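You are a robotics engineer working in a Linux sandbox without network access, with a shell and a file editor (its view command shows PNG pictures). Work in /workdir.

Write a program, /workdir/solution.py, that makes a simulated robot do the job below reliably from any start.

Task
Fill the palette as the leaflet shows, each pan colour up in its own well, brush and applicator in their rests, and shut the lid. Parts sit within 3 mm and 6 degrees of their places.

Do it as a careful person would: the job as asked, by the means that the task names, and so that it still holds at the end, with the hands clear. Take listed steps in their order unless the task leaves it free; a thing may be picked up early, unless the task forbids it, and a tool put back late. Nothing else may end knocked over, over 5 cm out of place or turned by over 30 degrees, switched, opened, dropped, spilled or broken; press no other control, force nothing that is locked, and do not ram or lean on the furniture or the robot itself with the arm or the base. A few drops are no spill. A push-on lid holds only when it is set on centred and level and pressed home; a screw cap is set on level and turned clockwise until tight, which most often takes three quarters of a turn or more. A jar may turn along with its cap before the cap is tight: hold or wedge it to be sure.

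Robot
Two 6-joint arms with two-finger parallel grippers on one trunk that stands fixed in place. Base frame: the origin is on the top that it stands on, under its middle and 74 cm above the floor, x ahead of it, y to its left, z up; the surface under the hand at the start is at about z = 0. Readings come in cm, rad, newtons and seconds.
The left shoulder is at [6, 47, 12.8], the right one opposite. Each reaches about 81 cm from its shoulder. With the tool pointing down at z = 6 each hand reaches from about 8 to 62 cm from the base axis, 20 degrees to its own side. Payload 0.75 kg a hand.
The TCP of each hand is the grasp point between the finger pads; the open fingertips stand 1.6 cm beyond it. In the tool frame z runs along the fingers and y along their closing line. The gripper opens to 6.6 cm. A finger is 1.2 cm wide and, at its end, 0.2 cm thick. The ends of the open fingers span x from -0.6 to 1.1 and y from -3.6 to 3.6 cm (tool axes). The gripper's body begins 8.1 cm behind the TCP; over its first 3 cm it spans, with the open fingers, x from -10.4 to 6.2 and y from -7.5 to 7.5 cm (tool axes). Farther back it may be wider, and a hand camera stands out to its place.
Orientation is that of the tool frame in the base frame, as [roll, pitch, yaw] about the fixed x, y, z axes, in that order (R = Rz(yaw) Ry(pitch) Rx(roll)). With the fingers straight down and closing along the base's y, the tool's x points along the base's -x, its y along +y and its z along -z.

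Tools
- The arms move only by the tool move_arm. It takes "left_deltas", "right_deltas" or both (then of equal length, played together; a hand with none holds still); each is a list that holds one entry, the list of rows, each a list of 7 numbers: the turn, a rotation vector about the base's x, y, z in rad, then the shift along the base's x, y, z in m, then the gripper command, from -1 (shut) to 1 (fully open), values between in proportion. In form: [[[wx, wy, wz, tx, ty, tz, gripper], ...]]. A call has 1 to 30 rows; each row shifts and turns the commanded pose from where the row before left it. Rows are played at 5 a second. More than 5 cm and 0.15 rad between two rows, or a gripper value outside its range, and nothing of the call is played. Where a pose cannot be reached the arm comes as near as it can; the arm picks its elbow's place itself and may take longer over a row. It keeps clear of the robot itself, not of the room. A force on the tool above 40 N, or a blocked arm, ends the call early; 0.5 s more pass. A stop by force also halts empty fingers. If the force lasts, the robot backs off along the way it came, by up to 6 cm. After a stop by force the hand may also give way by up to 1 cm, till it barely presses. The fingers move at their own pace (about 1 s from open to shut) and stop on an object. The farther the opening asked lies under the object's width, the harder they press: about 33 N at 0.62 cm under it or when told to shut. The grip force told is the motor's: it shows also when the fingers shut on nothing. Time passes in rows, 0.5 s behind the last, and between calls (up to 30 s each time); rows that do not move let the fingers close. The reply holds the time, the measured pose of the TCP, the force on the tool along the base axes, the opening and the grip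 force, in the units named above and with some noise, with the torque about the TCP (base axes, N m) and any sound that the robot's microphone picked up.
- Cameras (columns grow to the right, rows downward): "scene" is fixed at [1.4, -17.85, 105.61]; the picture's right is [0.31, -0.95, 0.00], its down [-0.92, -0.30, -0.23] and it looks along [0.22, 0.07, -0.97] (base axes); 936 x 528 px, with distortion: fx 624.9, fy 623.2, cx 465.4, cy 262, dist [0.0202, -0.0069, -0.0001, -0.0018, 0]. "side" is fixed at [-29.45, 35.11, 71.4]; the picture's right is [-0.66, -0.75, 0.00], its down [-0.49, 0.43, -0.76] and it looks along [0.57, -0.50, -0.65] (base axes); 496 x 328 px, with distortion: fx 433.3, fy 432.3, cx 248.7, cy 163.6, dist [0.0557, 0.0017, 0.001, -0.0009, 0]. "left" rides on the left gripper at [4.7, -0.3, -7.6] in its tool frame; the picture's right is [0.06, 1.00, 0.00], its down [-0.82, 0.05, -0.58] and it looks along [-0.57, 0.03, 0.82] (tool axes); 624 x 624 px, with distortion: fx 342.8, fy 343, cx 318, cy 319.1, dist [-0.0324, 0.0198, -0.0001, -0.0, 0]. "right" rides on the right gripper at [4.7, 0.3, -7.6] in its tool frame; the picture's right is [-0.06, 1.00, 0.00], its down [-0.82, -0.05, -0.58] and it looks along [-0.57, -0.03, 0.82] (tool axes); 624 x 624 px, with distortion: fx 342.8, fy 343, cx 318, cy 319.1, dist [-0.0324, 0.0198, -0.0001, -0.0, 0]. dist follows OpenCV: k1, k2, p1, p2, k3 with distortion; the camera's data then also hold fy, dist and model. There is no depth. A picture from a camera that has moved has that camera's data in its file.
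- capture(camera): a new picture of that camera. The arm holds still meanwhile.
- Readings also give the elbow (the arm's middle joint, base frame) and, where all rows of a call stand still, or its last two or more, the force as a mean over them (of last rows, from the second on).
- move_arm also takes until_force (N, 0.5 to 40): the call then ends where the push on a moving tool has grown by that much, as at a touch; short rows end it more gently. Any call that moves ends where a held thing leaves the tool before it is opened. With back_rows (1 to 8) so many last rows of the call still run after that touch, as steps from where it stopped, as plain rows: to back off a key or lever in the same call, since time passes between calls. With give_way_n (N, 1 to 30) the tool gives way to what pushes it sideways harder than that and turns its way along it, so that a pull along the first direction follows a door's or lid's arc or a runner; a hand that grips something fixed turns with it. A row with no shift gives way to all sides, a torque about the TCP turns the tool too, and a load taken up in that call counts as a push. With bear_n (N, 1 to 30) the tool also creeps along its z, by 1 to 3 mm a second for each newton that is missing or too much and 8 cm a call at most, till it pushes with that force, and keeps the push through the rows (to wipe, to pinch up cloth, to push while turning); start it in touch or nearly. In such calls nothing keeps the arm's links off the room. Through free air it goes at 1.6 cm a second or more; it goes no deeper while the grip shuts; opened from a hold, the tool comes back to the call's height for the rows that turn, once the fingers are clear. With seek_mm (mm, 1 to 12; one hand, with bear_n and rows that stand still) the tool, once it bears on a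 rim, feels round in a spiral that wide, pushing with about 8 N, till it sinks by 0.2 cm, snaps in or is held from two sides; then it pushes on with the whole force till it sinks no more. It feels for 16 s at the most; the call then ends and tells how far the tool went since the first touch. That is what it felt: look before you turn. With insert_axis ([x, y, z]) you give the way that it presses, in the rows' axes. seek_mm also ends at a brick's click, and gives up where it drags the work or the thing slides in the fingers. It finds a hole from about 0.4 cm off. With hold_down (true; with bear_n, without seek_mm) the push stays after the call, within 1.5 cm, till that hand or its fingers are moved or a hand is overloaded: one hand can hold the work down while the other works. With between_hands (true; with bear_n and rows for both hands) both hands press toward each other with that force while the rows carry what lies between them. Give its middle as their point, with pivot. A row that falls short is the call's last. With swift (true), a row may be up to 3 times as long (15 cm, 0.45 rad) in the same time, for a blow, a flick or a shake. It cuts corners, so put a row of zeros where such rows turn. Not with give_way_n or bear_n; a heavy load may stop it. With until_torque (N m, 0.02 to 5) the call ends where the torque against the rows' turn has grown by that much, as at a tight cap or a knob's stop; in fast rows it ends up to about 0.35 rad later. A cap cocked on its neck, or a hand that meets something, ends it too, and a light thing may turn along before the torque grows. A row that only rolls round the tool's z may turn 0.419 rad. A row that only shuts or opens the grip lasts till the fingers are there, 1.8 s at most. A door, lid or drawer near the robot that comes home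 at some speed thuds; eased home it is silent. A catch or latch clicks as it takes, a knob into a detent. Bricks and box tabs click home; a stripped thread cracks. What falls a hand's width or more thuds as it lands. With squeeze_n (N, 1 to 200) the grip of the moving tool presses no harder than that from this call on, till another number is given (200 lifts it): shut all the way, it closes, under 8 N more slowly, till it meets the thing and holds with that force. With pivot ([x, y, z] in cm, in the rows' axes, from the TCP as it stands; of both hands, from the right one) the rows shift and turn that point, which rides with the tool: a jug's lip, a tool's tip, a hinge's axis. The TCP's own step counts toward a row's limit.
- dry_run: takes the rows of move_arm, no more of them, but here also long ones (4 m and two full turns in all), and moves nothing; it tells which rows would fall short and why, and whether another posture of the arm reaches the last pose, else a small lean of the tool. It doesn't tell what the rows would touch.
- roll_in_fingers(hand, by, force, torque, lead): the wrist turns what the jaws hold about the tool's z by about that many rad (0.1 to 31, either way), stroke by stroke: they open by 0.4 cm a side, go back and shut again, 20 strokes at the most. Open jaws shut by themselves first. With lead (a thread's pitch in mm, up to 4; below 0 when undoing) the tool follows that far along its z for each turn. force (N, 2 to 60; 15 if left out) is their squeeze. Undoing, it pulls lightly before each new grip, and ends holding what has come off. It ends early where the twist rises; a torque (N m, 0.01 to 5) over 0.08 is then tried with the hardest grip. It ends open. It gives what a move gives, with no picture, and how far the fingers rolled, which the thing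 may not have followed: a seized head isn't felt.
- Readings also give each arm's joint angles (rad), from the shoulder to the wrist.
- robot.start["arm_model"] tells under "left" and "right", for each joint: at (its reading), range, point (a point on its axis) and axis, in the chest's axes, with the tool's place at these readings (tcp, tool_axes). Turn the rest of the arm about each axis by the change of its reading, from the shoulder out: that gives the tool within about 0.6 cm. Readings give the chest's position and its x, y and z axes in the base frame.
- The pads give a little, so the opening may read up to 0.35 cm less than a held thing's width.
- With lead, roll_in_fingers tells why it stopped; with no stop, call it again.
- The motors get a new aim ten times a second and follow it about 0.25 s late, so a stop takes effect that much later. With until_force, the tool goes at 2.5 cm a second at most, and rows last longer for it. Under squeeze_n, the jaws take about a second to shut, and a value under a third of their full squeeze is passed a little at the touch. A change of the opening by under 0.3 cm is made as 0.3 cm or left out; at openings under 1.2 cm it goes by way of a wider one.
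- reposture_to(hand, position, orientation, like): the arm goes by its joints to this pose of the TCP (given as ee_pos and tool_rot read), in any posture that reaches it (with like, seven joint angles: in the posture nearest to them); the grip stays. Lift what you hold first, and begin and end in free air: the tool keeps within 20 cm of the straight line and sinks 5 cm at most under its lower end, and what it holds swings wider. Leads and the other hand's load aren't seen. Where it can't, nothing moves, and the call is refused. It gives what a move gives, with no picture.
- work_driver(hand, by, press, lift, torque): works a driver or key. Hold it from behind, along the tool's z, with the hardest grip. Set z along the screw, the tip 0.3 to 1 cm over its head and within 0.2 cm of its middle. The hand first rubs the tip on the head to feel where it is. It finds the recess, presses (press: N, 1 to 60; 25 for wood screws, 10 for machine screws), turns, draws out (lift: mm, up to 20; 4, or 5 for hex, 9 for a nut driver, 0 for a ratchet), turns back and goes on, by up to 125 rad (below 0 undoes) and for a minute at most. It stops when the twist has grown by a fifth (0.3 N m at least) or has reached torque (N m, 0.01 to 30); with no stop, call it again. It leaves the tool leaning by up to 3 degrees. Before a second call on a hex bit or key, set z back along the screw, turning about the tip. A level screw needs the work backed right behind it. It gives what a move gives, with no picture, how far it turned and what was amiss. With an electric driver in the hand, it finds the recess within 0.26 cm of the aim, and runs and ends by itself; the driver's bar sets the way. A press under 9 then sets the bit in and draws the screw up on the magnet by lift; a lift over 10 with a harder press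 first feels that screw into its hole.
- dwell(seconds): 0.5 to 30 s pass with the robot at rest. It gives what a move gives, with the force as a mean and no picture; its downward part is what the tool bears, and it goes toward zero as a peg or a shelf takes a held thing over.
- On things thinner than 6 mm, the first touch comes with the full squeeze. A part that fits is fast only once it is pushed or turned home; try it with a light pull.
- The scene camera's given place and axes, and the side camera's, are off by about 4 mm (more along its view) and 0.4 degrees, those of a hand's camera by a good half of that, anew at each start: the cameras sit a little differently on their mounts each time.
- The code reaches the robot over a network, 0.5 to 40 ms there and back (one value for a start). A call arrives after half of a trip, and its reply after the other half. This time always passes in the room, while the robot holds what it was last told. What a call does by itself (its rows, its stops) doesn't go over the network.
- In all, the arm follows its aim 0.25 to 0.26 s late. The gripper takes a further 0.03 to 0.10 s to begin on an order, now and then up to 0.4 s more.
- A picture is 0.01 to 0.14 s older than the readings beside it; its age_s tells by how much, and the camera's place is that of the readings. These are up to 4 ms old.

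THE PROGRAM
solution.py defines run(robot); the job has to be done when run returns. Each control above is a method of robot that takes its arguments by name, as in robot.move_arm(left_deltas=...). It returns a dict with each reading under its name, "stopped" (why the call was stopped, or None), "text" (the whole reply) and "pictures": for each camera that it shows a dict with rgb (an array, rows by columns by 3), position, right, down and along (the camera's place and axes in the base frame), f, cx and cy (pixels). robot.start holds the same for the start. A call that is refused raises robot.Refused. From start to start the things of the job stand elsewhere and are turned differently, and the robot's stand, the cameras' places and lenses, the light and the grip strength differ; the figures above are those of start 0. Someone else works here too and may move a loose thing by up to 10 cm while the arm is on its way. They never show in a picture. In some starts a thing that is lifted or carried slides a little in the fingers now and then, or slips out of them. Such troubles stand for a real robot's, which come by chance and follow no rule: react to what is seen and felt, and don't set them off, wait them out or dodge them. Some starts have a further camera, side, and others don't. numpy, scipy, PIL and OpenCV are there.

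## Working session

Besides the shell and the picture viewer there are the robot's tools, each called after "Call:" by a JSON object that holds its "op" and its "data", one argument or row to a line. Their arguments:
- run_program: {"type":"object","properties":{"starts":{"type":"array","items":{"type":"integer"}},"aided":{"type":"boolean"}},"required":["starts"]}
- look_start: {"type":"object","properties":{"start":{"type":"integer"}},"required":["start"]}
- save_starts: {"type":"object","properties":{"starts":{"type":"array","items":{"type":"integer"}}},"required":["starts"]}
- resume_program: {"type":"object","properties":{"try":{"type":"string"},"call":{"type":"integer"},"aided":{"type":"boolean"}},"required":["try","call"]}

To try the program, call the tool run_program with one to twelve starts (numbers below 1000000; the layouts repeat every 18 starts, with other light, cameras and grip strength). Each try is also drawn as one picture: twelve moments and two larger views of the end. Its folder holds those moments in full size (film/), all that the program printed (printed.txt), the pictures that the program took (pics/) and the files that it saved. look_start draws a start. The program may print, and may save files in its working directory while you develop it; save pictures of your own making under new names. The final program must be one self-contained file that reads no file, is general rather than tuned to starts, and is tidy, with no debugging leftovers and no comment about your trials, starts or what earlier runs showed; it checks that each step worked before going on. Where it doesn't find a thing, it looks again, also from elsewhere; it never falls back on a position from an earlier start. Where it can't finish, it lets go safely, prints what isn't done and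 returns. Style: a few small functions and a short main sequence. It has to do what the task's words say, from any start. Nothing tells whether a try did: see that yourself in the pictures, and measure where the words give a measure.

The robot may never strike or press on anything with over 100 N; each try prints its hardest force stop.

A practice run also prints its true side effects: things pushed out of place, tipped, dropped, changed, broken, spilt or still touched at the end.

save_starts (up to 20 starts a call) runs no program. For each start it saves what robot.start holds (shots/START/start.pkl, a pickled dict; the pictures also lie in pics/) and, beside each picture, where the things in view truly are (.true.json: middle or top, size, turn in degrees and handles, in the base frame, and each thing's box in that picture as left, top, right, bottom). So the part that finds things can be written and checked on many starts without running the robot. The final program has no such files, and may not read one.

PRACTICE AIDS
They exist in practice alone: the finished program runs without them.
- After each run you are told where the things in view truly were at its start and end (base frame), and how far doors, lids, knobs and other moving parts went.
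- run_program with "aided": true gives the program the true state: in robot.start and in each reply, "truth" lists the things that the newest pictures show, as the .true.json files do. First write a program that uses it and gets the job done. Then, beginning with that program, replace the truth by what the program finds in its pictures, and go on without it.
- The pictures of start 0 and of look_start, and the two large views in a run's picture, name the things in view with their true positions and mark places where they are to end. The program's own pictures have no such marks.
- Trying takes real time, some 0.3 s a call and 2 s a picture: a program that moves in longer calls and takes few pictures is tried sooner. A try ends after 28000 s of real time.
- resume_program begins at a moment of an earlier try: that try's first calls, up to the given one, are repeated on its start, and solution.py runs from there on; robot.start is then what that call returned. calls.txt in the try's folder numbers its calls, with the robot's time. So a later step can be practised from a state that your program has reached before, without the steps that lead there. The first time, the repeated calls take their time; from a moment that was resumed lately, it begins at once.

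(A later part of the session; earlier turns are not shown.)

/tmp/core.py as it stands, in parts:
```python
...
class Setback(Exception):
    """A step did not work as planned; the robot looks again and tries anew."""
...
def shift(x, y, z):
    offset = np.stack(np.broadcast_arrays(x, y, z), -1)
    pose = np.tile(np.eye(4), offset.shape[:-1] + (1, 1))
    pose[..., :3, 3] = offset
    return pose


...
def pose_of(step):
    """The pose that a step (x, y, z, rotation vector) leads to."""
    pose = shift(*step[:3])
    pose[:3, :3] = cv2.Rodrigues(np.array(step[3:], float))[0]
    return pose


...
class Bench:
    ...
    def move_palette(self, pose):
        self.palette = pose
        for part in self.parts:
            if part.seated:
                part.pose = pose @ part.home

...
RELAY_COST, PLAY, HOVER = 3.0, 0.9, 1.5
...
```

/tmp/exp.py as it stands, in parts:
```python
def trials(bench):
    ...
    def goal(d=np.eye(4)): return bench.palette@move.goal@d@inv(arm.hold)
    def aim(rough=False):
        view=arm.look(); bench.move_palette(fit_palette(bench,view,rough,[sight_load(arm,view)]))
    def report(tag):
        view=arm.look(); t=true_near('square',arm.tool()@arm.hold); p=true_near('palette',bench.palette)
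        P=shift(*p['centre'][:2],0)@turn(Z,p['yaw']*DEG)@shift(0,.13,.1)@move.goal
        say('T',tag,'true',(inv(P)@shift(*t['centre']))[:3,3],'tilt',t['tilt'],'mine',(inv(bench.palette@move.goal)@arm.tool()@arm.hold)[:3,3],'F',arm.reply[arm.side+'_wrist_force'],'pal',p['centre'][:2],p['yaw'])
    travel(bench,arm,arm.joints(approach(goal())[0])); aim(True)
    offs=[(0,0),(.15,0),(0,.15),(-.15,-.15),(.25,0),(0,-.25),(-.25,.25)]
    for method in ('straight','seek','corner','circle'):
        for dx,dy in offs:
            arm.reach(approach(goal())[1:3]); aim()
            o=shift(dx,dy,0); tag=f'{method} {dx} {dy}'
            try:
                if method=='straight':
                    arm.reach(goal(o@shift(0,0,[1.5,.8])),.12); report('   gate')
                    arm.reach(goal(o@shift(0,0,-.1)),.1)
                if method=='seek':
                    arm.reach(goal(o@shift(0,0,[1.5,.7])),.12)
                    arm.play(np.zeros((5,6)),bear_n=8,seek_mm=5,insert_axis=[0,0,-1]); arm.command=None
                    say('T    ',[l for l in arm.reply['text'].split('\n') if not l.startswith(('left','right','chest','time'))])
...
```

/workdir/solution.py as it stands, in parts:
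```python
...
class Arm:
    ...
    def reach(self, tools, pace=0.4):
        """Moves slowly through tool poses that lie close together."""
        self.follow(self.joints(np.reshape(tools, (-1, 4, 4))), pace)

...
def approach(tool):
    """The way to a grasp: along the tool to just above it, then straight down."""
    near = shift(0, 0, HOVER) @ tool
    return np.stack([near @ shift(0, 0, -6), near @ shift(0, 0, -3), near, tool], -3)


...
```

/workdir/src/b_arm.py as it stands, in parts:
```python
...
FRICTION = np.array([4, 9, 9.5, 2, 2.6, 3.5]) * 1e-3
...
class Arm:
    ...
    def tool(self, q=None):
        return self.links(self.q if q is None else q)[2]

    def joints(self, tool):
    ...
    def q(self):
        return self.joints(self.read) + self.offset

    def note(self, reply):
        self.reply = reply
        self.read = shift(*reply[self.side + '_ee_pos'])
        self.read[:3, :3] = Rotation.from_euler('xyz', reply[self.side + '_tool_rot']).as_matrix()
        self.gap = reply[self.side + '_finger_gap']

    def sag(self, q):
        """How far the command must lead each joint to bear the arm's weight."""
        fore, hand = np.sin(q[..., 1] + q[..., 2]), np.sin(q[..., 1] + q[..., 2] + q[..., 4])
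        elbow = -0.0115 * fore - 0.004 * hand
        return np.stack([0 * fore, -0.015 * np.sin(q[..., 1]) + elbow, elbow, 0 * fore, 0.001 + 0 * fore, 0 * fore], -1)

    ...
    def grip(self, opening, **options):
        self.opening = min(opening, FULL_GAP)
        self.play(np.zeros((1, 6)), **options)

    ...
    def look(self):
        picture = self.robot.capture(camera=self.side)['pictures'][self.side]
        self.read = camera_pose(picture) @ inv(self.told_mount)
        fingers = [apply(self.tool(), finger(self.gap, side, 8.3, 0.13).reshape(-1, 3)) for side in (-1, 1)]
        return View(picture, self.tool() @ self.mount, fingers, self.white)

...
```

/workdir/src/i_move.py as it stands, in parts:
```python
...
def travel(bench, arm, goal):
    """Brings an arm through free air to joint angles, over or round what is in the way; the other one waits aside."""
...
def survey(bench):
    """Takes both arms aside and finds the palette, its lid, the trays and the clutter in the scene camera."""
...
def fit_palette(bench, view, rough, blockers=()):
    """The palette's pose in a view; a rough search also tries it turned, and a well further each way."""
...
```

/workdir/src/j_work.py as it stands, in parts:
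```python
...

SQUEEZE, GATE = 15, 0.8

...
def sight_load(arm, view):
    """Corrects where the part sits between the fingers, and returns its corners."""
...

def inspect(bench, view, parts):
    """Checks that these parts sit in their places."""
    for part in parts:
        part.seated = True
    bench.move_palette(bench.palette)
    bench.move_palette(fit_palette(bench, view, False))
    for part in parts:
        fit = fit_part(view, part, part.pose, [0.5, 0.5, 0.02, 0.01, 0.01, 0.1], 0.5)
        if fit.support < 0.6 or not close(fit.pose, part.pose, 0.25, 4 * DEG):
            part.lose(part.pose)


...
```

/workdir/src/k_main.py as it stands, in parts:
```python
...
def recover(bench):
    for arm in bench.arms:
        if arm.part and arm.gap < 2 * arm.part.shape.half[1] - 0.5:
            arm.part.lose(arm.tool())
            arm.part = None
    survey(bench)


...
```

```bash
cd /workdir; grep -E " T |!!" runs/016_start7/note.txt | cut -c1-420;  grep -E "load|palette sup" runs/016_start7/note.txt | cut -c1-160 | tail -8
```

```text
p14    94s T    gate true [0.12 0.18 0.9 ] tilt 3 mine [-0.01  0.21  0.92] F [-0.1, 0.3, 2.1] pal [31.4, -17.8] 1.0
p15    96s T straight 0 0 true [-0.08  0.28  0.6 ] tilt 1 mine [-0.1   0.3   0.54] F [-0.2, -2.7, 12.7] pal [31.4, -17.8] 1.0
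p17   102s T    gate true [0.12 0.08 0.9 ] tilt 2 mine [0.05 0.07 0.87] F [-0.4, 1.0, 2.2] pal [31.4, -17.8] 1.0
p18   103s T straight 0.15 0 true [ 0.12 -0.02  0.1 ] tilt 2 mine [0.04 0.01 0.09] F [1.1, 1.8, 2.3] pal [31.4, -17.8] 1.0
p20   109s T    gate true [0.02 0.08 1.  ] tilt 3 mine [-0.03  0.08  0.98] F [-0.3, 0.7, 2.2] pal [31.4, -17.8] 1.0
p21   111s T straight 0 0.15 true [ 0.12 -0.02  0.1 ] tilt 3 mine [0.03 0.03 0.02] F [-0.1, 0.1, 1.8] pal [31.4, -17.8] 1.0
p23   116s T    gate true [ 0.02 -0.02  1.  ] tilt 3 mine [-0.13  0.06  0.98] F [1.0, 0.7, 1.7] pal [31.4, -17.8] 1.0
p24   118s T straight -0.15 -0.15 true [ 0.02 -0.02  0.1 ] tilt 3 mine [-0.02  0.02  0.02] F [1.1, 0.9, 1.5] pal [31.4, -17.8] 1.0
p26   124s T    gate true [0.22 0.07 0.9 ] tilt 3 mine [0.16 0.07 0.87] F [-0.1, 0.3, 2.7] pal [31.4, -17.8] 1.0
p27   125s T straight 0.25 0 true [0.12 0.08 0.4 ] tilt 6 mine [0.04 0.05 0.36] F [-0.8, 0.7, 5.9] pal [31.4, -17.8] 1.0
p29   132s T    gate true [ 0.21 -0.33  1.  ] tilt 3 mine [ 0.09 -0.25  0.97] F [0.5, 0.2, 2.7] pal [31.4, -17.8] 1.0
p30   133s T straight 0 -0.25 true [ 0.02 -0.22  0.6 ] tilt 1 mine [-0.1  -0.19  0.54] F [-1.8, -4.3, 12.7] pal [31.4, -17.8] 1.0
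p32   139s T    gate true [-0.17  0.38  0.9 ] tilt 2 mine [-0.3   0.45  0.88] F [1.5, 0.3, 2.4] pal [31.4, -17.8] 1.0
p33   141s T straight -0.25 0.25 true [-0.47  0.49  0.6 ] tilt 1 mine [-0.57  0.51  0.54] F [-0.6, -1.9, 14.6] pal [31.4, -17.8] 1.0
p34   159s    !! move_arm stopped in row 5 (right hand): it sank and bears again, or is held from two sides; the commanded pose is now the measured one None
p34   159s T   setback the right arm stopped: stopped in row 5 (right hand): it sank and bears again, or is held from two sides; the commanded pose is now the measured one
p35   159s T seek 0 0 true [ 0.01 -0.05 -0.  ] tilt 1 mine [ 0.19 -0.26 -0.15] F [0.1, -0.4, 3.8] pal [31.2, -17.9] 2.0
p36   183s T     ['the right tool went since the first touch: [0.05, -0.35, -0.06]']
p37   183s T seek 0.15 0 true [-0.    0.02  0.1 ] tilt 2 mine [ 0.32  0.14 -0.06] F [3.9, 6.9, 12.5] pal [31.3, -18.2] 3.0
p31   137s    load sup 1.00/44 [ 0.21 -0.01  1.8 ] pitch -6.0 gap 2.92
p31   137s    palette sup 0.83/189 [-0.   -0.01 -0.01 -0.07  0.02 -0.03] mine [ 0.16 -0.12  1.67] true [ 0.17 -0.22  1.7 ] tilt 1 yaw 0
p34   144s    load sup 1.00/44 [ 0.21 -0.01  1.79] pitch -5.0 gap 2.92
p34   144s    palette sup 0.86/178 [ 0.01  0.01 -0.01  0.16  0.    0.04] mine [0.1  0.01 1.76] true [ 0.08 -0.02  1.8 ] tilt 2 yaw 0
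p36   163s    load sup 1.00/44 [ 0.22 -0.01  1.68] pitch -3.8 gap 2.92
p36   163s    palette sup 0.87/184 [-0.24 -0.17  0.02 -0.09 -0.02  0.74] mine [0.24 0.17 1.63] true [0.26 0.18 1.6 ] tilt 1 yaw 0
p38   187s    load sup 0.98/43 [ 0.2  -0.02  1.67] pitch -1.7 gap 2.92
    view=arm.look(); bench.move_palette(fit_palette(bench,view,rough,[sight_load(arm,view)]))
```

```bash
cd /workdir; python - <<'E'
s=open('/tmp/exp.py').read()
s=s.replace("('straight','seek','corner','circle')","('corner','circle')").replace("            arm.reach(approach(goal())[1:3]); aim()\n","            arm.reach(approach(goal())[1:3]); aim(True)\n")
s=s.replace("offs=[(0,0),(.15,0),(0,.15),(-.15,-.15),(.25,0),(0,-.25),(-.25,.25)]","offs=[(0,0),(.15,0),(0,.15),(-.15,-.15),(.2,.2),(0,-.2),(-.2,.2),(0,0)]")
open('/tmp/exp.py','w').write(s)
E
cat src/[a-z]_*.py /tmp/exp.py > solution.py
```

```text
(no output)
```

Call:
{"op": "run_program", "data": {
  "starts": [7],
  "aided": true
}}

```text
start 7: the program ran to its end; ended at 301 s after 141 calls; force stops 0; side effects: pal cream is still touched; picture: runs/017_start7/film.png
truly, at the start (base frame, cm): cream colour palette middle [31.4, -17.8, 1.2], turned 1.0 degrees; square colour pan middle [33.6, -44.1, 1.1], turned 24.0 degrees; square colour pan middle [29.4, 7.9, 1.1], turned -90.0 degrees; square colour pan middle [38.2, -37.8, 1.1], turned -35.0 degrees; square colour pan middle [29.4, 20.3, 1.1], turned -90.0 degrees; square colour pan middle [38.4, 8.0, 1.1], turned -90.0 degrees; square colour pan middle [44.6, -37.6, 1.1], turned 90.0 degrees; square colour pan middle [29.3, -37.6, 1.1], turned 10.0 degrees; square colour pan middle [38.4, 20.4, 1.1], turned -90.0 degrees; square colour pan middle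 [29.4, 14.1, 1.1], turned -90.0 degrees; square colour pan middle [40.0, -50.7, 1.1], turned -90.0 degrees; round blusher pan middle [31.0, -50.7, 1.1], turned -90.0 degrees; round blusher pan middle [38.4, 14.2, 1.1], turned -90.0 degrees; lip brush middle [24.1, -44.5, 1.4], turned -90.0 degrees; sponge applicator middle [22.5, 14.1, 1.4], turned -90.0 degrees; palette lid middle [31.1, -5.6, 7.7], turned to 118.7 degrees (shut 0.0, open 120.0)
truly, at the end (base frame, cm): cream colour palette middle [31.3, -17.8, 1.2], turned 1.0 degrees; square colour pan middle [19.3, -13.6, 3.4], turned -178.0 degrees; square colour pan middle [29.4, 7.9, 1.1], turned -90.0 degrees; square colour pan middle [38.2, -37.8, 1.1], turned -35.0 degrees; square colour pan middle [29.4, 20.3, 1.1], turned -90.0 degrees; square colour pan middle [38.4, 8.0, 1.1], turned -90.0 degrees; square colour pan middle [44.6, -37.6, 1.1], turned 90.0 degrees; square colour pan middle [29.3, -37.6, 1.1], turned 10.0 degrees; square colour pan middle [38.4, 20.4, 1.1], turned -90.0 degrees; square colour pan middle [29.4, 14.1, 1.1], turned -90.0 degrees; square colour pan middle [40.0, -50.7, 1.1], turned -90.0 degrees; round blusher pan middle [31.0, -50.7, 1.1], turned -90.0 degrees; round blusher pan middle [38.4, 14.2, 1.1], turned -90.0 degrees; lip brush middle [24.1, -44.5, 1.4], turned -90.0 degrees; sponge applicator middle [22.5, 14.1, 1.4], turned -90.0 degrees; palette lid middle [31.1, -5.4, 7.6], turned to 120.0 degrees (shut 0.0, open 120.0)
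truly, parts that move: palette lid turns from 0 (shut) to 120 (open) degrees: 118.7 at the start, 118.7 to 120 on the way, 120 at the end
```

```bash
cd /workdir; grep -E " T |!!" runs/017_start7/note.txt | cut -c1-160
```

```text
p14   100s T    slid true [0.21 0.14 0.9 ] tilt 10 mine [0.34 0.22 0.98] F [1.5, 5.1, -0.5] pal [31.4, -17.9] 2.0
p15   103s T corner 0 0 true [-0.09  0.05  0.4 ] tilt 4 mine [0.11 0.1  0.45] F [-0.6, 0.4, 1.7] pal [31.4, -17.9] 2.0
p17   113s T    slid true [0.73 0.53 1.  ] tilt 11 mine [0.8  0.51 0.96] F [1.7, 3.7, -1.0] pal [31.4, -17.9] 2.0
p18   116s T corner 0.15 0 true [0.23 0.54 0.6 ] tilt 2 mine [0.29 0.49 0.6 ] F [-0.4, -3.6, 9.6] pal [31.4, -17.9] 2.0
p20   126s T    slid true [0.43 0.74 1.1 ] tilt 11 mine [0.46 0.66 1.06] F [1.5, 4.3, -1.7] pal [31.4, -17.9] 2.0
p21   129s T corner 0 0.15 true [0.03 0.65 0.6 ] tilt 2 mine [0.09 0.56 0.6 ] F [-0.4, -3.3, 7.0] pal [31.4, -17.9] 2.0
p23   139s T    slid true [0.22 0.24 1.  ] tilt 11 mine [0.28 0.17 0.94] F [3.0, 5.1, -0.3] pal [31.4, -17.9] 2.0
p24   142s T corner -0.15 -0.15 true [0.11 0.15 0.5 ] tilt 3 mine [0.19 0.03 0.45] F [-1.1, -4.3, 6.4] pal [31.4, -17.9] 2.0
p26   151s T    slid true [0.73 0.63 0.9 ] tilt 10 mine [0.78 0.63 0.92] F [1.8, 4.1, -2.5] pal [31.4, -17.9] 2.0
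p27   154s T corner 0.2 0.2 true [0.23 0.54 0.6 ] tilt 2 mine [0.26 0.54 0.57] F [-1.8, -6.1, 9.2] pal [31.4, -17.9] 2.0
p29   164s T    slid true [0.52 0.23 1.  ] tilt 10 mine [0.58 0.18 0.91] F [2.0, 4.3, -1.9] pal [31.4, -17.9] 2.0
p30   167s T corner 0 -0.2 true [0.21 0.14 0.4 ] tilt 6 mine [0.29 0.04 0.36] F [-0.4, -4.9, 7.4] pal [31.4, -17.9] 2.0
p32   177s T    slid true [0.33 0.74 0.9 ] tilt 10 mine [0.36 0.71 0.97] F [1.5, 3.1, 0.1] pal [31.4, -17.9] 2.0
p33   180s T corner -0.2 0.2 true [-0.17  0.76  0.7 ] tilt 4 mine [-0.15  0.71  0.75] F [-0.8, -4.7, 8.0] pal [31.4, -17.9] 2.0
p35   190s T    slid true [0.62 0.33 1.  ] tilt 11 mine [0.62 0.27 0.94] F [1.6, 4.1, -1.3] pal [31.4, -17.9] 2.0
p36   193s T corner 0 0 true [0.21 0.14 0.5 ] tilt 6 mine [0.27 0.07 0.36] F [-2.1, -4.5, 9.2] pal [31.4, -17.9] 2.0
p38   207s T circle 0 0 true [-0.09  0.05  0.2 ] tilt 3 mine [-0.05  0.02  0.15] F [-2.7, -3.7, 0.1] pal [31.4, -17.9] 2.0
p40   220s T circle 0.15 0 true [-0.09  0.05  0.3 ] tilt 4 mine [ 0.03 -0.02  0.23] F [-2.3, -5.0, -0.5] pal [31.4, -17.9] 2.0
p42   233s T circle 0 0.15 true [ 0.12 -0.02  0.2 ] tilt 4 mine [-0.04  0.09  0.1 ] F [-2.5, -5.1, 0.7] pal [31.5, -17.9] 1.0
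p44   246s T circle -0.15 -0.15 true [ 0.02 -0.02  0.2 ] tilt 4 mine [-0.14 -0.12  0.14] F [-1.3, -3.8, 0.1] pal [31.3, -17.8] 1.0
p46   259s T circle 0.2 0.2 true [0.12 0.08 0.3 ] tilt 3 mine [0.01 0.06 0.15] F [-2.0, -4.0, 0.9] pal [31.3, -17.8] 1.0
p48   272s T circle 0 -0.2 true [ 0.02 -0.02  0.3 ] tilt 3 mine [-0.12 -0.07  0.21] F [-1.8, -4.9, 2.6] pal [31.3, -17.8] 1.0
p50   286s T circle -0.2 0.2 true [0.02 0.08 0.2 ] tilt 4 mine [-0.07  0.04  0.17] F [-4.0, -7.1, 1.7] pal [31.3, -17.8] 1.0
p52   299s T circle 0 0 true [0.02 0.08 0.2 ] tilt 3 mine [-0.01  0.09  0.14] F [-1.4, -3.9, 1.1] pal [31.3, -17.8] 1.0
```

```bash
cd /workdir; python - <<'E'
s=open('src/j_work.py').read()
i=s.index('def put'); j=s.index('def inspect')
s=s[:i]+'''def wriggle(shape):
    """A part's way into its place, in that place's frame: one corner low, it circles down until the walls catch it."""
    done = np.linspace(0, 1, 31)
    angle, radius = 5 * np.pi * done + 1.25 * np.pi, 0.4 * np.minimum(1, 6 * (1 - done))
    lean = 0.09 / shape.half[0]
    heights = np.interp(done, [0, 0.03, 0.2, 0.8, 1], [HOVER, 0.8, 0.5, 0.15, -0.1])
    return shift(radius * np.cos(angle), radius * np.sin(angle), heights) @ pose_of([0, 0, 0, -lean, lean, 0])


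def put(bench, part, move):
    arm = move.arm

    def goal(offset=np.eye(4)):
        return (bench.palette @ move.goal if move.home else move.goal) @ offset @ inv(arm.hold)

    def aim(rough):
        view = arm.look()
        load = sight_load(arm, view)
        if move.home:
            bench.move_palette(fit_palette(bench, view, rough, [load]))
    travel(bench, arm, arm.joints(approach(goal())[0]))
    aim(True)
    arm.reach(approach(goal())[1:3])
    aim(False)
    arm.reach(goal(wriggle(part.shape) if move.home else shift(0, 0, -0.15)), 0.08)
    way = approach(shift(*arm.tool()[:3, 3] - goal()[:3, 3]) @ goal())
    part.pose, arm.part = way[-1] @ arm.hold, None
    arm.grip(2 * part.shape.half[1] + PLAY)
    arm.reach(way[2::-1])
    if move.home:
        inspect(bench, arm.look(), [part])
        if not part.seated:
            raise Setback(f'the {part.name} does not sit in its place')


'''+s[j:]
s=s.replace("SQUEEZE, GATE = 15, 0.8","SQUEEZE = 15")
open('src/j_work.py','w').write(s)
s=open('src/k_main.py').read()
s=s.replace('''            arm.part = None
    survey(bench)
''','''            arm.part = None
    survey(bench)
''')
open('src/k_main.py','w').write(s)
E
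dev/build
```

```text
1351 solution.py
```

Call:
{"op": "run_program", "data": {
  "starts": [0,2],
  "aided": true
}}

```text
start 0: the program ran to its end; ended at 1136 s after 532 calls; force stops 0; side effects: none; picture: runs/018_start0/film.png
truly, at the start (base frame, cm): cream colour palette middle [25.5, -12.2, 1.2], turned 8.0 degrees; square colour pan middle [34.3, -44.7, 1.1], turned 129.0 degrees; square colour pan middle [30.2, 9.7, 1.1], turned -88.0 degrees; square colour pan middle [39.9, -40.2, 1.1], turned -5.0 degrees; square colour pan middle [29.8, 22.1, 1.1], turned -88.0 degrees; square colour pan middle [39.2, 10.0, 1.1], turned -88.0 degrees; square colour pan middle [23.5, -30.6, 0.7], turned 30.0 degrees; square colour pan middle [28.8, -30.8, 0.7], turned -47.0 degrees; square colour pan middle [38.8, 22.4, 1.1], turned -88.0 degrees; square colour pan middle [30.0, 15.9, 1.1], turned -88.0 degrees; square colour pan middle [40.4, -51.3, 1.1], turned -91.0 degrees; round blusher pan middle [31.4, -51.1, 1.1], turned -91.0 degrees; round blusher pan middle [39.0, 16.2, 1.1], turned -88.0 degrees; lip brush middle [24.6, -44.7, 1.4], turned -91.0 degrees; sponge applicator middle [23.0, 15.7, 1.4], turned -88.0 degrees; palette lid middle [23.8, 0.0, 7.7], turned to 118.7 degrees (shut 0.0, open 120.0)
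truly, at the end (base frame, cm): cream colour palette middle [25.2, -11.5, 1.2], turned 7.0 degrees; square colour pan middle [12.8, -8.6, 1.7], turned -82.0 degrees; square colour pan middle [17.3, -8.0, 1.7], turned -83.0 degrees; square colour pan middle [21.8, -7.4, 1.7], turned -173.0 degrees; square colour pan middle [26.4, -6.8, 1.7], turned -173.0 degrees; square colour pan middle [31.0, -6.2, 2.0], turned -173.0 degrees; square colour pan middle [13.4, -13.4, 1.7], turned -82.0 degrees; square colour pan middle [17.9, -12.8, 1.7], turned -82.0 degrees; square colour pan middle [22.5, -12.2, 1.7], turned 97.0 degrees; square colour pan middle [27.0, -11.5, 1.7], turned -173.0 degrees; square colour pan middle [31.6, -11.0, 1.7], turned 97.0 degrees; round blusher pan middle [36.2, -5.4, 1.7], turned 146.0 degrees; round blusher pan middle [36.9, -10.6, 1.7], turned -104.0 degrees; lip brush middle [18.8, -17.3, 2.0], turned -173.0 degrees; sponge applicator middle [32.9, -15.5, 2.0], turned 7.0 degrees; folded pyjama top middle [32.5, 42.2, 3.1], turned -90.0 degrees
truly, parts that move: palette lid turns from 0 (shut) to 120 (open) degrees: 118.7 at the start, -0 to 120 on the way, 0.2 at the end
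the black does not sit in its place
the grey does not sit in its place
the grey does not sit in its place
the grey does not sit in its place
the grey does not sit in its place
the grey was no longer where it had been
the right arm stopped: stopped in row 7 (right hand): the held thing left the tool; the commanded pose is now the measured one
the applicator was no longer where it had been

start 2: the program ran to its end; ended at 743 s after 327 calls; force stops 0; side effects: none; picture: runs/018_start2/film.png
truly, at the start (base frame, cm): cream colour palette middle [23.2, -8.6, 1.2], turned -161.0 degrees; square colour pan middle [32.1, -39.7, 1.1], turned -13.0 degrees; square colour pan middle [29.6, 15.1, 1.1], turned -94.0 degrees; square colour pan middle [42.1, -33.5, 1.1], turned 131.0 degrees; square colour pan middle [30.5, 27.5, 1.1], turned -94.0 degrees; square colour pan middle [38.6, 14.5, 1.1], turned -94.0 degrees; square colour pan middle [39.2, -38.8, 1.1], turned -90.0 degrees; square colour pan middle [31.3, -32.7, 1.1], turned 46.0 degrees; square colour pan middle [39.5, 26.8, 1.1], turned -94.0 degrees; square colour pan middle [30.1, 21.3, 1.1], turned -94.0 degrees; square colour pan middle [39.2, -45.0, 1.1], turned -90.0 degrees; round blusher pan middle [30.2, -45.0, 1.1], turned -90.0 degrees; round blusher pan middle [39.1, 20.6, 1.1], turned -94.0 degrees; lip brush middle [23.3, -38.8, 1.4], turned -90.0 degrees; sponge applicator middle [23.2, 21.9, 1.4], turned -94.0 degrees; palette lid middle [27.3, -20.2, 7.7], turned to 118.7 degrees (shut 0.0, open 120.0)
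truly, at the end (base frame, cm): cream colour palette middle [23.2, -8.5, 1.2], turned -161.0 degrees; square colour pan middle [36.1, -8.8, 1.7], turned -71.0 degrees; square colour pan middle [31.6, -10.4, 1.7], turned 109.0 degrees; square colour pan middle [27.4, -11.8, 1.7], turned 19.0 degrees; square colour pan middle [23.0, -13.4, 1.7], turned 110.0 degrees; square colour pan middle [18.7, -14.9, 1.7], turned 109.0 degrees; square colour pan middle [34.8, -4.2, 2.0], turned 19.0 degrees; square colour pan middle [30.4, -5.7, 2.0], turned -161.0 degrees; square colour pan middle [25.7, -7.3, 1.7], turned 109.0 degrees; square colour pan middle [21.5, -8.8, 1.7], turned 19.0 degrees; square colour pan middle [17.1, -10.3, 1.7], turned -71.0 degrees; round blusher pan middle [13.7, -16.7, 1.7], turned -56.0 degrees; round blusher pan middle [11.9, -11.6, 1.7], turned 117.0 degrees; lip brush middle [28.3, -1.4, 2.0], turned -161.0 degrees; sponge applicator middle [15.1, -6.0, 2.0], turned 19.0 degrees; folded pyjama top middle [32.5, 47.2, 3.1], turned -90.0 degrees
truly, parts that move: palette lid turns from 0 (shut) to 120 (open) degrees: 118.7 at the start, 118.7 to 120 on the way, 120 at the end
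the black does not sit in its place
no way was found to take the black to its place
no way was found to take the black to its place
no way was found to take the black to its place
no way was found to take the black to its place
no way was found to take the black to its place
no way was found to take the black to its place
no way was found to take the black to its place
no way was found to take the black to its place
no way was found to take the black to its place
no way was found to take the black to its place
no way was found to take the black to its place
Not done: ['black']
```

View /workdir/runs/018_start0/film.png

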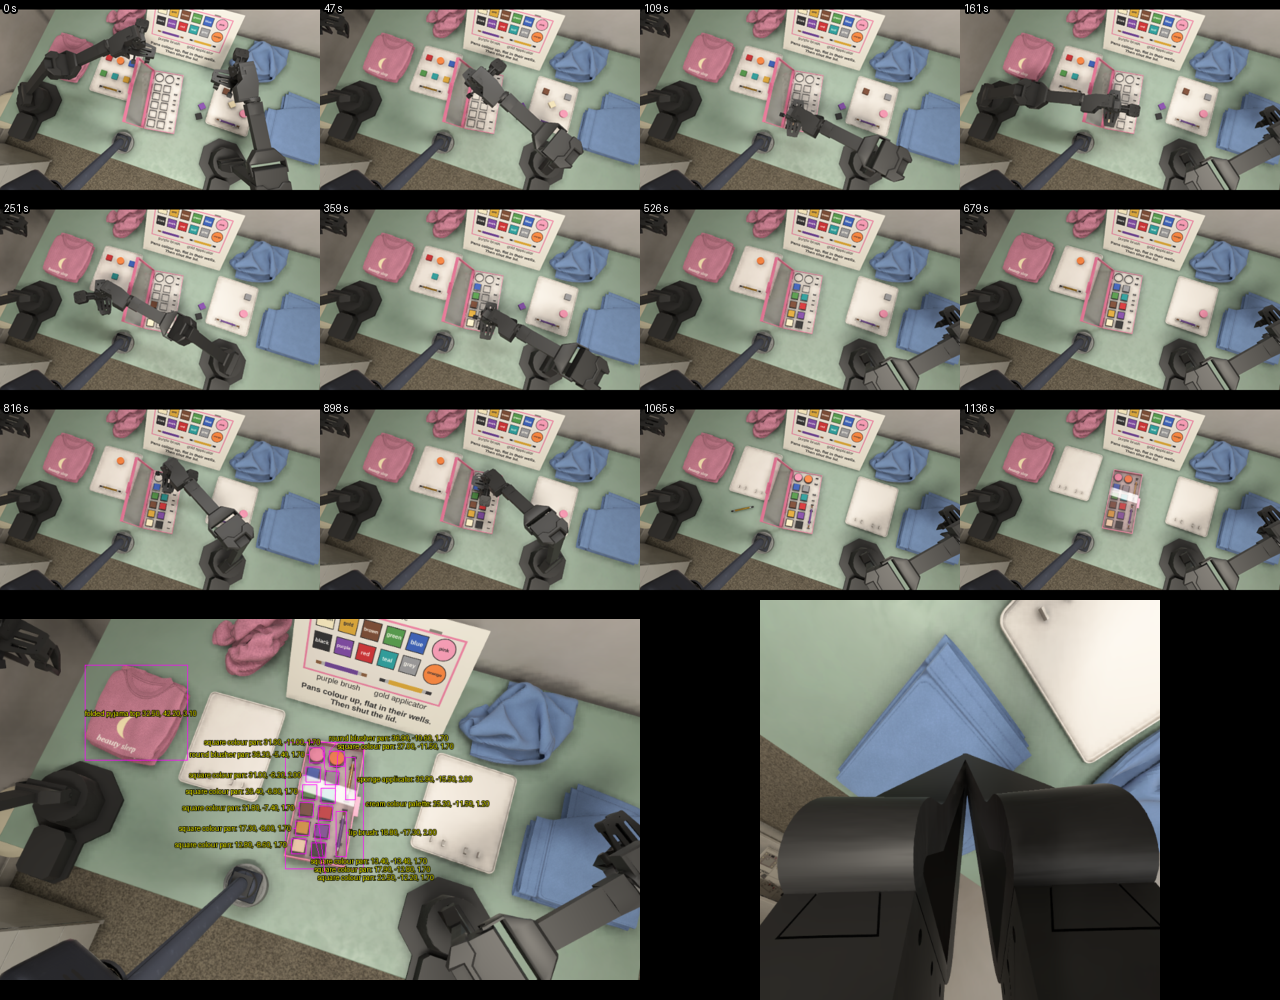

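```bash
cd /workdir; grep -E "MOVE|inspect|SETBACK|!!|lid|end" runs/018_start0/note.txt | grep -vE "survey|(put|pick) SETBACK" | cut -c1-150; tail -1 runs/018_start2/note.txt
```

```text
p11    74s MOVE cream right tilt -10 cost 2.2 home 0.0s
p16   109s    inspect sup 1.00/44 [True] mine [ 0.04  0.01 -0.  ] true [ 0.03  0.08 -0.  ] tilt 0 yaw 0
p16   109s MOVE gold left tilt -20 cost 9.0 [10. 20.] 2.1s
p20   143s MOVE gold left tilt 0 cost 3.4 home 0.0s
p25   176s    inspect sup 0.98/43 [True] mine [-0.02  0.03  0.01] true [-0.01 -0.09 -0.  ] tilt 0 yaw 0
p25   176s MOVE brown right tilt -10 cost 2.5 home 0.0s
p30   214s    inspect sup 0.91/40 [True] mine [-0.07 -0.01  0.  ] true [-0.06  0.05  0.3 ] tilt 12 yaw 1
p30   214s MOVE green left tilt 0 cost 8.6 [12. 16.] 1.9s
p34   241s MOVE green right tilt 20 cost 4.5 home 0.0s
p39   278s    inspect sup 1.00/52 [True] mine [-0.05  0.13  0.  ] true [-0.05 -0.11 -0.  ] tilt 0 yaw 0
p39   278s MOVE blue left tilt -20 cost 11.1 [10. 16.] 2.1s
p43   307s MOVE blue right tilt 20 cost 5.0 home 0.0s
p48   345s    inspect sup 0.89/44 [True] mine [0.08 0.17 0.  ] true [ 0.2 -0.   0.3] tilt 12 yaw 0
p48   345s MOVE black right tilt -10 cost 1.9 home 0.0s
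p53   374s    inspect sup 0.73/32 [False] mine [-0.31  0.35  0.  ] true [-0.32  0.02  0.6 ] tilt 0 yaw 1
p55   389s MOVE black right tilt -10 cost 2.1 home 0.0s
p60   419s    inspect sup 0.86/31 [True] mine [-0.05  0.14  0.  ] true [ 0.06 -0.23 -0.  ] tilt 0 yaw 0
p60   419s MOVE purple right tilt 0 cost 1.9 home 0.0s
p65   449s    inspect sup 1.00/44 [True] mine [ 0.04 -0.02  0.  ] true [-0.   -0.18 -0.  ] tilt 0 yaw 0
p65   449s MOVE red left tilt 20 cost 4.8 home 0.0s
p70   488s    inspect sup 0.70/40 [True] mine [ 0.03 -0.01  0.  ] true [ 0.05 -0.05 -0.  ] tilt 0 yaw 0
p70   488s MOVE teal left tilt 20 cost 5.0 home 0.1s
p75   522s    inspect sup 0.68/39 [True] mine [ 0.04 -0.16  0.  ] true [-0.04 -0.2   0.3 ] tilt 12 yaw -1
p75   522s MOVE grey right tilt 0 cost 2.0 home 0.0s
p80   559s    inspect sup 0.59/26 [False] mine [-0.17  0.32  0.  ] true [0.25 0.21 0.6 ] tilt 0 yaw 0
p83   580s MOVE grey right tilt 0 cost 2.1 home 0.0s
p88   616s    inspect sup 0.73/32 [False] mine [-0.34  0.31  0.  ] true [0.05 0.23 0.3 ] tilt 13 yaw 0
p90   633s MOVE grey right tilt 0 cost 2.1 home 0.1s
p95   671s    inspect sup 0.80/35 [False] mine [-0.29 -0.01  0.  ] true [ 0.01 -0.06 -0.  ] tilt 0 yaw 1
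p97   688s MOVE grey right tilt 0 cost 2.1 home 0.1s
p102   726s    inspect sup 0.84/37 [False] mine [-0.32  0.01  0.  ] true [-0.09 -0.05 -0.  ] tilt 0 yaw 0
p117   810s MOVE grey right tilt 0 cost 2.1 home 0.0s
p119   818s    sight_part SETBACK the grey was no longer where it had been
p121   832s MOVE grey right tilt 0 cost 2.1 home 0.0s
p123   845s    !! move_arm stopped in row 7 (right hand): the held thing left the tool; the commanded pose is now the measured one None
p126   864s MOVE grey right tilt 0 cost 2.1 home 0.0s
p131   904s    inspect sup 0.77/34 [True] mine [-0.24  0.06  0.  ] true [ 0.11 -0.08 -0.  ] tilt 0 yaw 0
p131   904s MOVE pink right tilt -10 cost 2.2 home 0.1s
p136   938s    inspect sup 1.00/56 [True] mine [ 0.   -0.02 -0.  ] true [ 0.04 -0.18 -0.  ] tilt 0 yaw -42
p136   938s MOVE orange left tilt 20 cost 4.7 home 0.1s
p141   972s    inspect sup 0.88/70 [True] mine [-0.    0.02 -0.  ] true [ 0.02  0.04 -0.  ] tilt 0 yaw -21
p141   972s MOVE brush right tilt 0 cost 2.2 home 0.0s
p146  1006s    inspect sup 0.85/91 [True] mine [-0.04  0.05 -0.01] true [-0.01 -0.08 -0.05] tilt 9 yaw 1
p146  1006s MOVE applicator left tilt -10 cost 9.1 [12. 16.] 2.9s
p150  1042s MOVE applicator right tilt 20 cost 4.4 home 0.0s
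p152  1058s    sight_part SETBACK the applicator was no longer where it had been
p154  1074s MOVE applicator right tilt 20 cost 4.6 home 0.0s
p159  1111s    inspect sup 0.75/83 [True] mine [ 0.16  0.07 -0.  ] true [ 0.21 -0.01 -0.05] tilt 9 yaw 0
p159  1133s lid pushed 0 3.492380621172723
p160  1136s end real 1556s
p105   694s end real 1071s
```

```bash
cd /workdir; cat > dev/puts.py <<'E'
import sys,re
for run in sys.argv[1:]:
    L=open(f'/workdir/runs/{run}/note.txt').read().split('\n'); name=''
    for i,l in enumerate(L):
        if ' MOVE ' in l: name=' '.join(l.split()[3:7])
        if ' inspect ' in l and 'SETB' not in l and 'mine' in l:
            k=max(j for j in range(i) if ' load ' in L[j])
            f=lambda s:re.sub(r'\s+',' ',s).replace('[ ','[').replace(' ]',']')
            print(f(L[k].split()[0]+' '+name),'|',f(L[k].split('load sup')[1]).split('gap')[0],'|',f(L[k+1].split('mine')[-1]),'|',f(L[k+2].split('err')[-1]),'|',f(l.split('true')[-1]))
E
python dev/puts.py 018_start0 018_start2
```

```text
p15 cream right tilt -10 |  0.95/42 [0.3 -0.01 1.71] pitch -7.1  |  [0.01 -0.06 1.71] true [0.01 -0.02 1.8] tilt 3 yaw 0 |  [-0.02 -0.02 0.34] F [0.1, -4.0, 1.1] |  [0.03 0.08 -0.] tilt 0 yaw 0
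p24 gold left tilt 0 |  1.00/51 [0.31 0.02 1.36] pitch 3.9  |  [-0.34 0.13 1.37] true [-0.42 0.2 1.3] tilt 4 yaw 0 |  [0.01 0.18 0.4] F [2.3, -8.5, 3.5] |  [-0.01 -0.09 -0.] tilt 0 yaw 0
p29 brown right tilt -10 |  0.91/40 [0.21 -0.01 1.84] pitch -10.3  |  [-0.09 0.03 1.65] true [-0.07 -0.05 1.7] tilt 0 yaw 0 |  [-0.12 0.16 0.67] F [-2.5, -5.2, 2.8] |  [-0.06 0.05 0.3] tilt 12 yaw 1
p38 green right tilt 20 |  1.00/53 [0.71 -0.01 2.38] pitch 19.7  |  [-0. -0.05 1.72] true [-0.06 -0.21 1.9] tilt 1 yaw 1 |  [0.04 0.09 0.45] F [2.8, 3.0, 0.0] |  [-0.05 -0.11 -0.] tilt 0 yaw 0
p47 blue right tilt 20 |  0.98/52 [0.6 -0.01 2.18] pitch 19.9  |  [-0.04 0.01 1.91] true [-0.02 -0.17 2.] tilt 1 yaw 0 |  [0.16 0.12 0.53] F [3.7, 3.8, 2.5] |  [0.2 -0. 0.3] tilt 12 yaw 0
p52 black right tilt -10 |  0.89/39 [0.03 -0.02 1.78] pitch -9.0  |  [-0.17 0.12 1.7] true [-0.13 -0.1 1.8] tilt 0 yaw 0 |  [-0.33 0.14 0.57] F [-2.2, -6.6, 6.8] |  [-0.32 0.02 0.6] tilt 0 yaw 1
p59 black right tilt -10 |  0.95/42 [0.32 -0.01 1.84] pitch -9.4  |  [-0.1 0.16 1.61] true [-0.13 -0.1 1.7] tilt 4 yaw 0 |  [-0.01 -0.06 0.23] F [-1.1, -4.3, 1.2] |  [0.06 -0.23 -0.] tilt 0 yaw 0
p64 purple right tilt 0 |  0.93/50 [0.07 -0.01 1.69] pitch 0.7  |  [0.07 -0.11 1.76] true [-0.02 -0.28 1.9] tilt 1 yaw 0 |  [-0.04 0.02 0.48] F [1.3, 2.0, 0.7] |  [-0. -0.18 -0.] tilt 0 yaw 0
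p69 red left tilt 20 |  1.00/53 [0.66 0.01 2.04] pitch 20.2  |  [0.23 0. 2.01] true [0.25 -0.07 2.1] tilt 4 yaw 1 |  [-0.09 0.17 0.4] F [2.9, -5.7, 0.9] |  [0.05 -0.05 -0.] tilt 0 yaw 0
p74 teal left tilt 20 |  0.98/52 [0.35 0.01 1.74] pitch 23.4  |  [0.14 0.08 1.94] true [0.2 0.08 2.] tilt 3 yaw 0 |  [0.03 -0.1 0.69] F [3.2, -6.7, 4.6] |  [-0.04 -0.2 0.3] tilt 12 yaw -1
p79 grey right tilt 0 |  0.91/49 [0.15 -0.02 1.89] pitch 4.4  |  [-0.06 0.2 1.98] true [-0.07 0.05 2.1] tilt 5 yaw 0 |  [0.13 0.3 0.75] F [-2.6, -1.7, 2.8] |  [0.25 0.21 0.6] tilt 0 yaw 0
p87 grey right tilt 0 |  0.91/49 [0.32 -0.03 1.88] pitch 4.8  |  [-0.21 0.3 1.66] true [-0.16 0.16 1.8] tilt 1 yaw 0 |  [-0.11 0.37 0.47] F [-3.7, -3.0, 2.7] |  [0.05 0.23 0.3] tilt 13 yaw 0
p94 grey right tilt 0 |  0.89/39 [0.48 -0.05 1.82] pitch 2.8  |  [0.1 0.14 1.54] true [-0.09 -0.05 1.5] tilt 9 yaw 0 |  [0.2 0.03 0.52] F [-3.7, -6.0, 5.6] |  [0.01 -0.06 -0.] tilt 0 yaw 1
p101 grey right tilt 0 |  0.75/40 [0.15 -0.05 1.81] pitch 4.6  |  [-0.18 -0.02 1.32] true [-0.41 -0.21 1.] tilt 4 yaw 0 |  [0.18 0.07 0.42] F [-1.5, -2.1, 3.4] |  [-0.09 -0.05 -0.] tilt 0 yaw 0
p130 grey right tilt 0 |  0.68/36 [0.23 0.01 1.94] pitch 3.0  |  [-0.18 0.01 1.27] true [-0.2 -0.14 1.4] tilt 12 yaw 0 |  [-0.03 0.08 0.07] F [-0.5, -0.7, 1.9] |  [0.11 -0.08 -0.] tilt 0 yaw 0
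p135 pink right tilt -10 |  0.97/62 [0.11 -0.01 1.45] pitch -10.6  |  [-0.01 -0.07 1.63] true [0.02 -0.28 1.7] tilt 0 yaw -41 |  [-0.1 -0.05 0.34] F [-3.7, -4.7, 0.2] |  [0.04 -0.18 -0.] tilt 0 yaw -42
p140 orange left tilt 20 |  0.95/73 [0.18 0.02 1.85] pitch 21.8  |  [-0.05 -0.07 2.] true [-0.2 -0.14 2.1] tilt 3 yaw -20 |  [-0.01 -0.09 0.55] F [6.1, -9.1, 4.5] |  [0.02 0.04 -0.] tilt 0 yaw -21
p145 brush right tilt 0 |  0.71/78 [0.28 -0.01 1.04] pitch -0.3  |  [-0.17 0.05 1.45] true [-0.12 -0.16 1.55] tilt 10 yaw 0 |  [-0.04 0.01 0.04] F [1.1, 1.1, 0.7] |  [-0.01 -0.08 -0.05] tilt 9 yaw 1
p158 applicator right tilt 20 |  0.65/70 [0.33 0.01 1.24] pitch 20.3  |  [-0.05 -0.04 1.34] true [-0.1 -0.07 1.25] tilt 9 yaw 1 |  [0.17 0.01 0.28] F [-3.8, -3.1, 3.6] |  [0.21 -0.01 -0.05] tilt 9 yaw 0
p18 cream right tilt -10 |  0.98/43 [0.41 -0.01 1.57] pitch -6.2  |  [0.04 -0.29 1.72] true [0.02 -0.3 1.8] tilt 4 yaw 1 |  [0.02 0.03 0.26] F [1.5, 4.0, 5.5] |  [-0.13 -0.14 -0.] tilt 0 yaw 0
p23 gold left tilt 20 |  0.93/49 [0.32 -0. 1.91] pitch 19.6  |  [-0.24 0.13 2.03] true [-0.27 -0.09 2.2] tilt 1 yaw 1 |  [-0.01 -0.13 0.53] F [4.4, -7.5, 1.0] |  [0.04 -0.09 -0.] tilt 0 yaw 0
p28 brown right tilt -10 |  0.95/42 [0.34 -0.01 1.63] pitch -6.8  |  [-0.1 -0.21 1.61] true [-0.16 -0.23 1.7] tilt 1 yaw 0 |  [0.05 0.02 0.16] F [-0.3, -0.3, 2.3] |  [-0.1 -0.04 -0.] tilt 0 yaw 0
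p33 green left tilt 20 |  0.98/52 [0.44 0. 1.67] pitch 22.0  |  [-0. 0.13 2.07] true [-0.05 -0.06 2.2] tilt 2 yaw 0 |  [-0. -0.24 0.63] F [3.3, -9.7, 4.1] |  [-0.05 -0.06 -0.] tilt 0 yaw 1
p38 blue left tilt 20 |  0.98/52 [0.24 0.01 2.01] pitch 21.8  |  [-0.04 0.09 2.08] true [-0.09 -0.04 2.1] tilt 3 yaw 0 |  [0.05 -0.2 0.63] F [1.9, -10.0, 4.4] |  [-0.06 0.06 -0.] tilt 0 yaw 0
p43 black right tilt 0 |  0.93/50 [0.4 0.01 1.69] pitch -1.6  |  [-0.12 -0.04 1.74] true [-0.15 -0.04 1.9] tilt 1 yaw 0 |  [0.33 0.19 0.54] F [3.4, 7.7, 4.3] |  [-0.37 -0.07 0.3] tilt 13 yaw 0
p59 purple right tilt -10 |  0.95/42 [0.25 -0.01 1.68] pitch -7.2  |  [-0.07 -0.27 1.68] true [-0.07 -0.28 1.8] tilt 1 yaw 0 |  [0.32 0.14 0.49] F [2.3, 5.5, 6.1] |  [-0.32 -0.08 0.3] tilt 13 yaw 0
p64 red left tilt 10 |  1.00/53 [0.28 0. 1.72] pitch 7.9  |  [-0.36 -0.06 2.01] true [-0.3 -0.19 2.1] tilt 1 yaw 0 |  [-0.01 -0.18 0.64] F [2.3, -8.2, 3.7] |  [0.05 -0.1 -0.] tilt 0 yaw 0
p69 teal left tilt 10 |  1.00/53 [0.3 0. 1.68] pitch 7.6  |  [-0.18 -0.06 2.05] true [-0.13 -0.14 2.1] tilt 1 yaw 0 |  [0.1 -0.08 0.34] F [1.8, -9.2, 0.0] |  [-0.09 -0.05 -0.] tilt 0 yaw 0
p74 grey right tilt 0 |  0.98/52 [0.37 -0.01 1.57] pitch 3.8  |  [-0.1 0.05 1.57] true [-0.05 -0.06 1.6] tilt 4 yaw 0 |  [0.04 0.02 0.29] F [0.1, 1.3, 1.0] |  [-0.05 -0.06 -0.] tilt 0 yaw 0
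p79 pink right tilt -10 |  1.00/64 [0.31 -0.01 1.46] pitch -10.5  |  [0.01 -0.1 1.37] true [0.05 -0.05 1.4] tilt 1 yaw 17 |  [-0.02 -0.04 0.41] F [0.6, 0.1, 9.9] |  [-0.05 -0.02 -0.] tilt 0 yaw 15
p84 orange left tilt -10 |  0.94/60 [0.15 0. 1.78] pitch -10.5  |  [-0.29 0.15 2.03] true [-0.35 0.05 2.] tilt 2 yaw 9 |  [0.14 -0.17 0.54] F [-0.3, 3.5, 2.2] |  [-0.01 -0.18 -0.] tilt 0 yaw 8
p89 brush right tilt 0 |  0.82/89 [0.42 -0.01 1.23] pitch -0.4  |  [-0.06 -0.03 1.66] true [-0.08 -0.15 1.85] tilt 16 yaw 0 |  [0.07 0.18 0.29] F [-1.2, -2.6, 0.6] |  [-0.08 -0.15 -0.05] tilt 27 yaw 0
p94 applicator left tilt -10 |  0.83/90 [0.29 0.01 1.36] pitch -10.2  |  [-0.21 0.03 2.02] true [-0.29 -0.04 1.95] tilt 10 yaw 0 |  [0.12 -0.02 0.19] F [-1.2, 2.8, -0.4] |  [-0.11 -0.1 -0.05] tilt 9 yaw 0
```

```bash
cd /workdir; cat > dev/m6.py <<'E'
from data import *
np.set_printoptions(precision=1,suppress=True,linewidth=220)
class A(Arm):
    def __init__(s,side): s.side=side; s.base=shift(6,47 if side=='left' else -47,12.8)
R=[]
for run in sys.argv[1:]:
    for l in pickle.load(open(f'../runs/{run}/log.pkl','rb')):
        if l['kind']=='move' and l['pace']>.13:
            p=np.vstack([l['q0'],l['path']]); d=p[-1]-p[-2]
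            R.append((run+l['side'],l['q'],l['command']-(l['q']-l['offset']),d,l['pace'],(A(l['side']).tool(l['q'])-A(l['side']).tool(p[-1]))[:3,3]))
g=np.array([r[0] for r in R]); q,lag,d,pace,err=(np.array([r[i] for r in R]) for i in range(1,6)); lag*=1e3
up,fore,hand=np.sin(q[:,1]),np.sin(q[:,1]+q[:,2]),np.sin(q[:,1]+q[:,2]+q[:,4]); one=0*up+1
D=np.sign(d); sag=A('left').sag(q)*1e3
print(len(R),'z err descending',[(k,err[(g==k)&(pace==.4)&(d[:,2]>0),2].mean().round(2)) for k in np.unique(g)])
for j in range(6):
    ok=np.abs(d[:,j])>.015
    F={1:dict(one=one,up=up,fore=fore,hand=hand,D=D[:,1],Dup=D[:,1]*up),2:dict(one=one,fore=fore,hand=hand,D=D[:,2],Df=D[:,2]*fore),4:dict(one=one,hand=hand,D=D[:,4],Dh=D[:,4]*np.abs(hand))}.get(j,dict(one=one,D=D[:,j]))
    M=np.array(list(F.values())).T[ok]; x=np.linalg.lstsq(M,lag[ok,j],rcond=None)[0]; res=lag[ok,j]-M@x; now=(lag-sag-D*FRICTION*1e3)[ok,j]
    print(j,ok.sum(),dict(zip(F,x.round(1).tolist())),'res %.1f'%res.std(),'now %.1f sd %.1f'%(now.mean(),now.std()),'grp',np.array([[res[(g[ok]==k)&(D[ok,j]==s)].mean() for s in(-1,1)] for k in np.unique(g)]).ravel(),'pace',np.array([(res*D[ok,j])[pace[ok]==p].mean() for p in (.15,.4,1) if (pace[ok]==p).any()]))
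E
dev/pd m6.py 018_start0 018_start2 014_start1
```

```text
667 z err descending [(np.str_('014_start1left'), np.float64(0.1)), (np.str_('014_start1right'), np.float64(0.04)), (np.str_('018_start0left'), np.float64(-0.06)), (np.str_('018_start0right'), np.float64(0.07)), (np.str_('018_start2left'), np.float64(0.14)), (np.str_('018_start2right'), np.float64(0.08))]
0 44 {'one': -1.3, 'D': 5.3} res 2.6 now -1.2 sd 2.9 grp [ nan  0.3 -2.3  1.8  0.   1.8  0.3 -2.3  3.6  1.4  0.6  0.1] pace [ 0.3 -0.5]
1 263 {'one': 5.8, 'up': -16.4, 'fore': -16.7, 'hand': 1.1, 'D': 7.7, 'Dup': 8.1} res 3.6 now 1.8 sd 4.6 grp [-3.  -0.3 -0.1 -0.2  1.6 -0.3  1.5  1.2 -2.9 -0.9 -1.2 -1.1] pace [-0.9  0.1  0.5]
2 254 {'one': -15.2, 'fore': 6.1, 'hand': -4.3, 'D': 13.6, 'Df': -5.9} res 6.1 now 0.4 sd 6.4 grp [-3.3  1.4 -0.5  0.4 -2.3 -2.9 -0.3 -2.2  5.1  4.9 -1.   2. ] pace [ 0.1 -0.1  0.4]
3 18 {'one': 2.8, 'D': 1.8} res 3.8 now 2.8 sd 3.8 grp [ nan  nan  nan  nan  0.1  0.2 -0.4 -0.2  nan  nan  nan  nan] pace [-4.5  0.9 -0.2]
4 288 {'one': -0.6, 'hand': -5.5, 'D': 1.8, 'Dh': 2.7} res 5.4 now -1.7 sd 5.5 grp [ 0.7 -0.3  1.3  1.1  0.9  3.1 -0.8 -0.1 -2.1 -5.   1.2 -0.2] pace [-0.5  0.1 -0. ]
5 34 {'one': -1.8, 'D': 5.2} res 4.8 now -1.9 sd 5.1 grp [ nan  0.  -3.   nan -1.5 -2.   0.2  0.   8.9  2.3  2.6  7. ] pace [ 2.  -1.9  0.9]/workdir/dev/m6.py:19: RuntimeWarning: Mean of empty slice.
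  print(j,ok.sum(),dict(zip(F,x.round(1).tolist())),'res %.1f'%res.std(),'now %.1f sd %.1f'%(now.mean(),now.std()),'grp',np.array([[res[(g[ok]==k)&(D[ok,j]==s)].mean() for s in(-1,1)] for k in np.unique(g)]).ravel(),'pace',np.array([(res*D[ok,j])[pace[ok]==p].mean() for p in (.15,.4,1) if (pace[ok]==p).any()]))
numpy/_core/_methods.py:144: RuntimeWarning: invalid value encountered in scalar divide
  ret = ret.dtype.type(ret / rcount)
```

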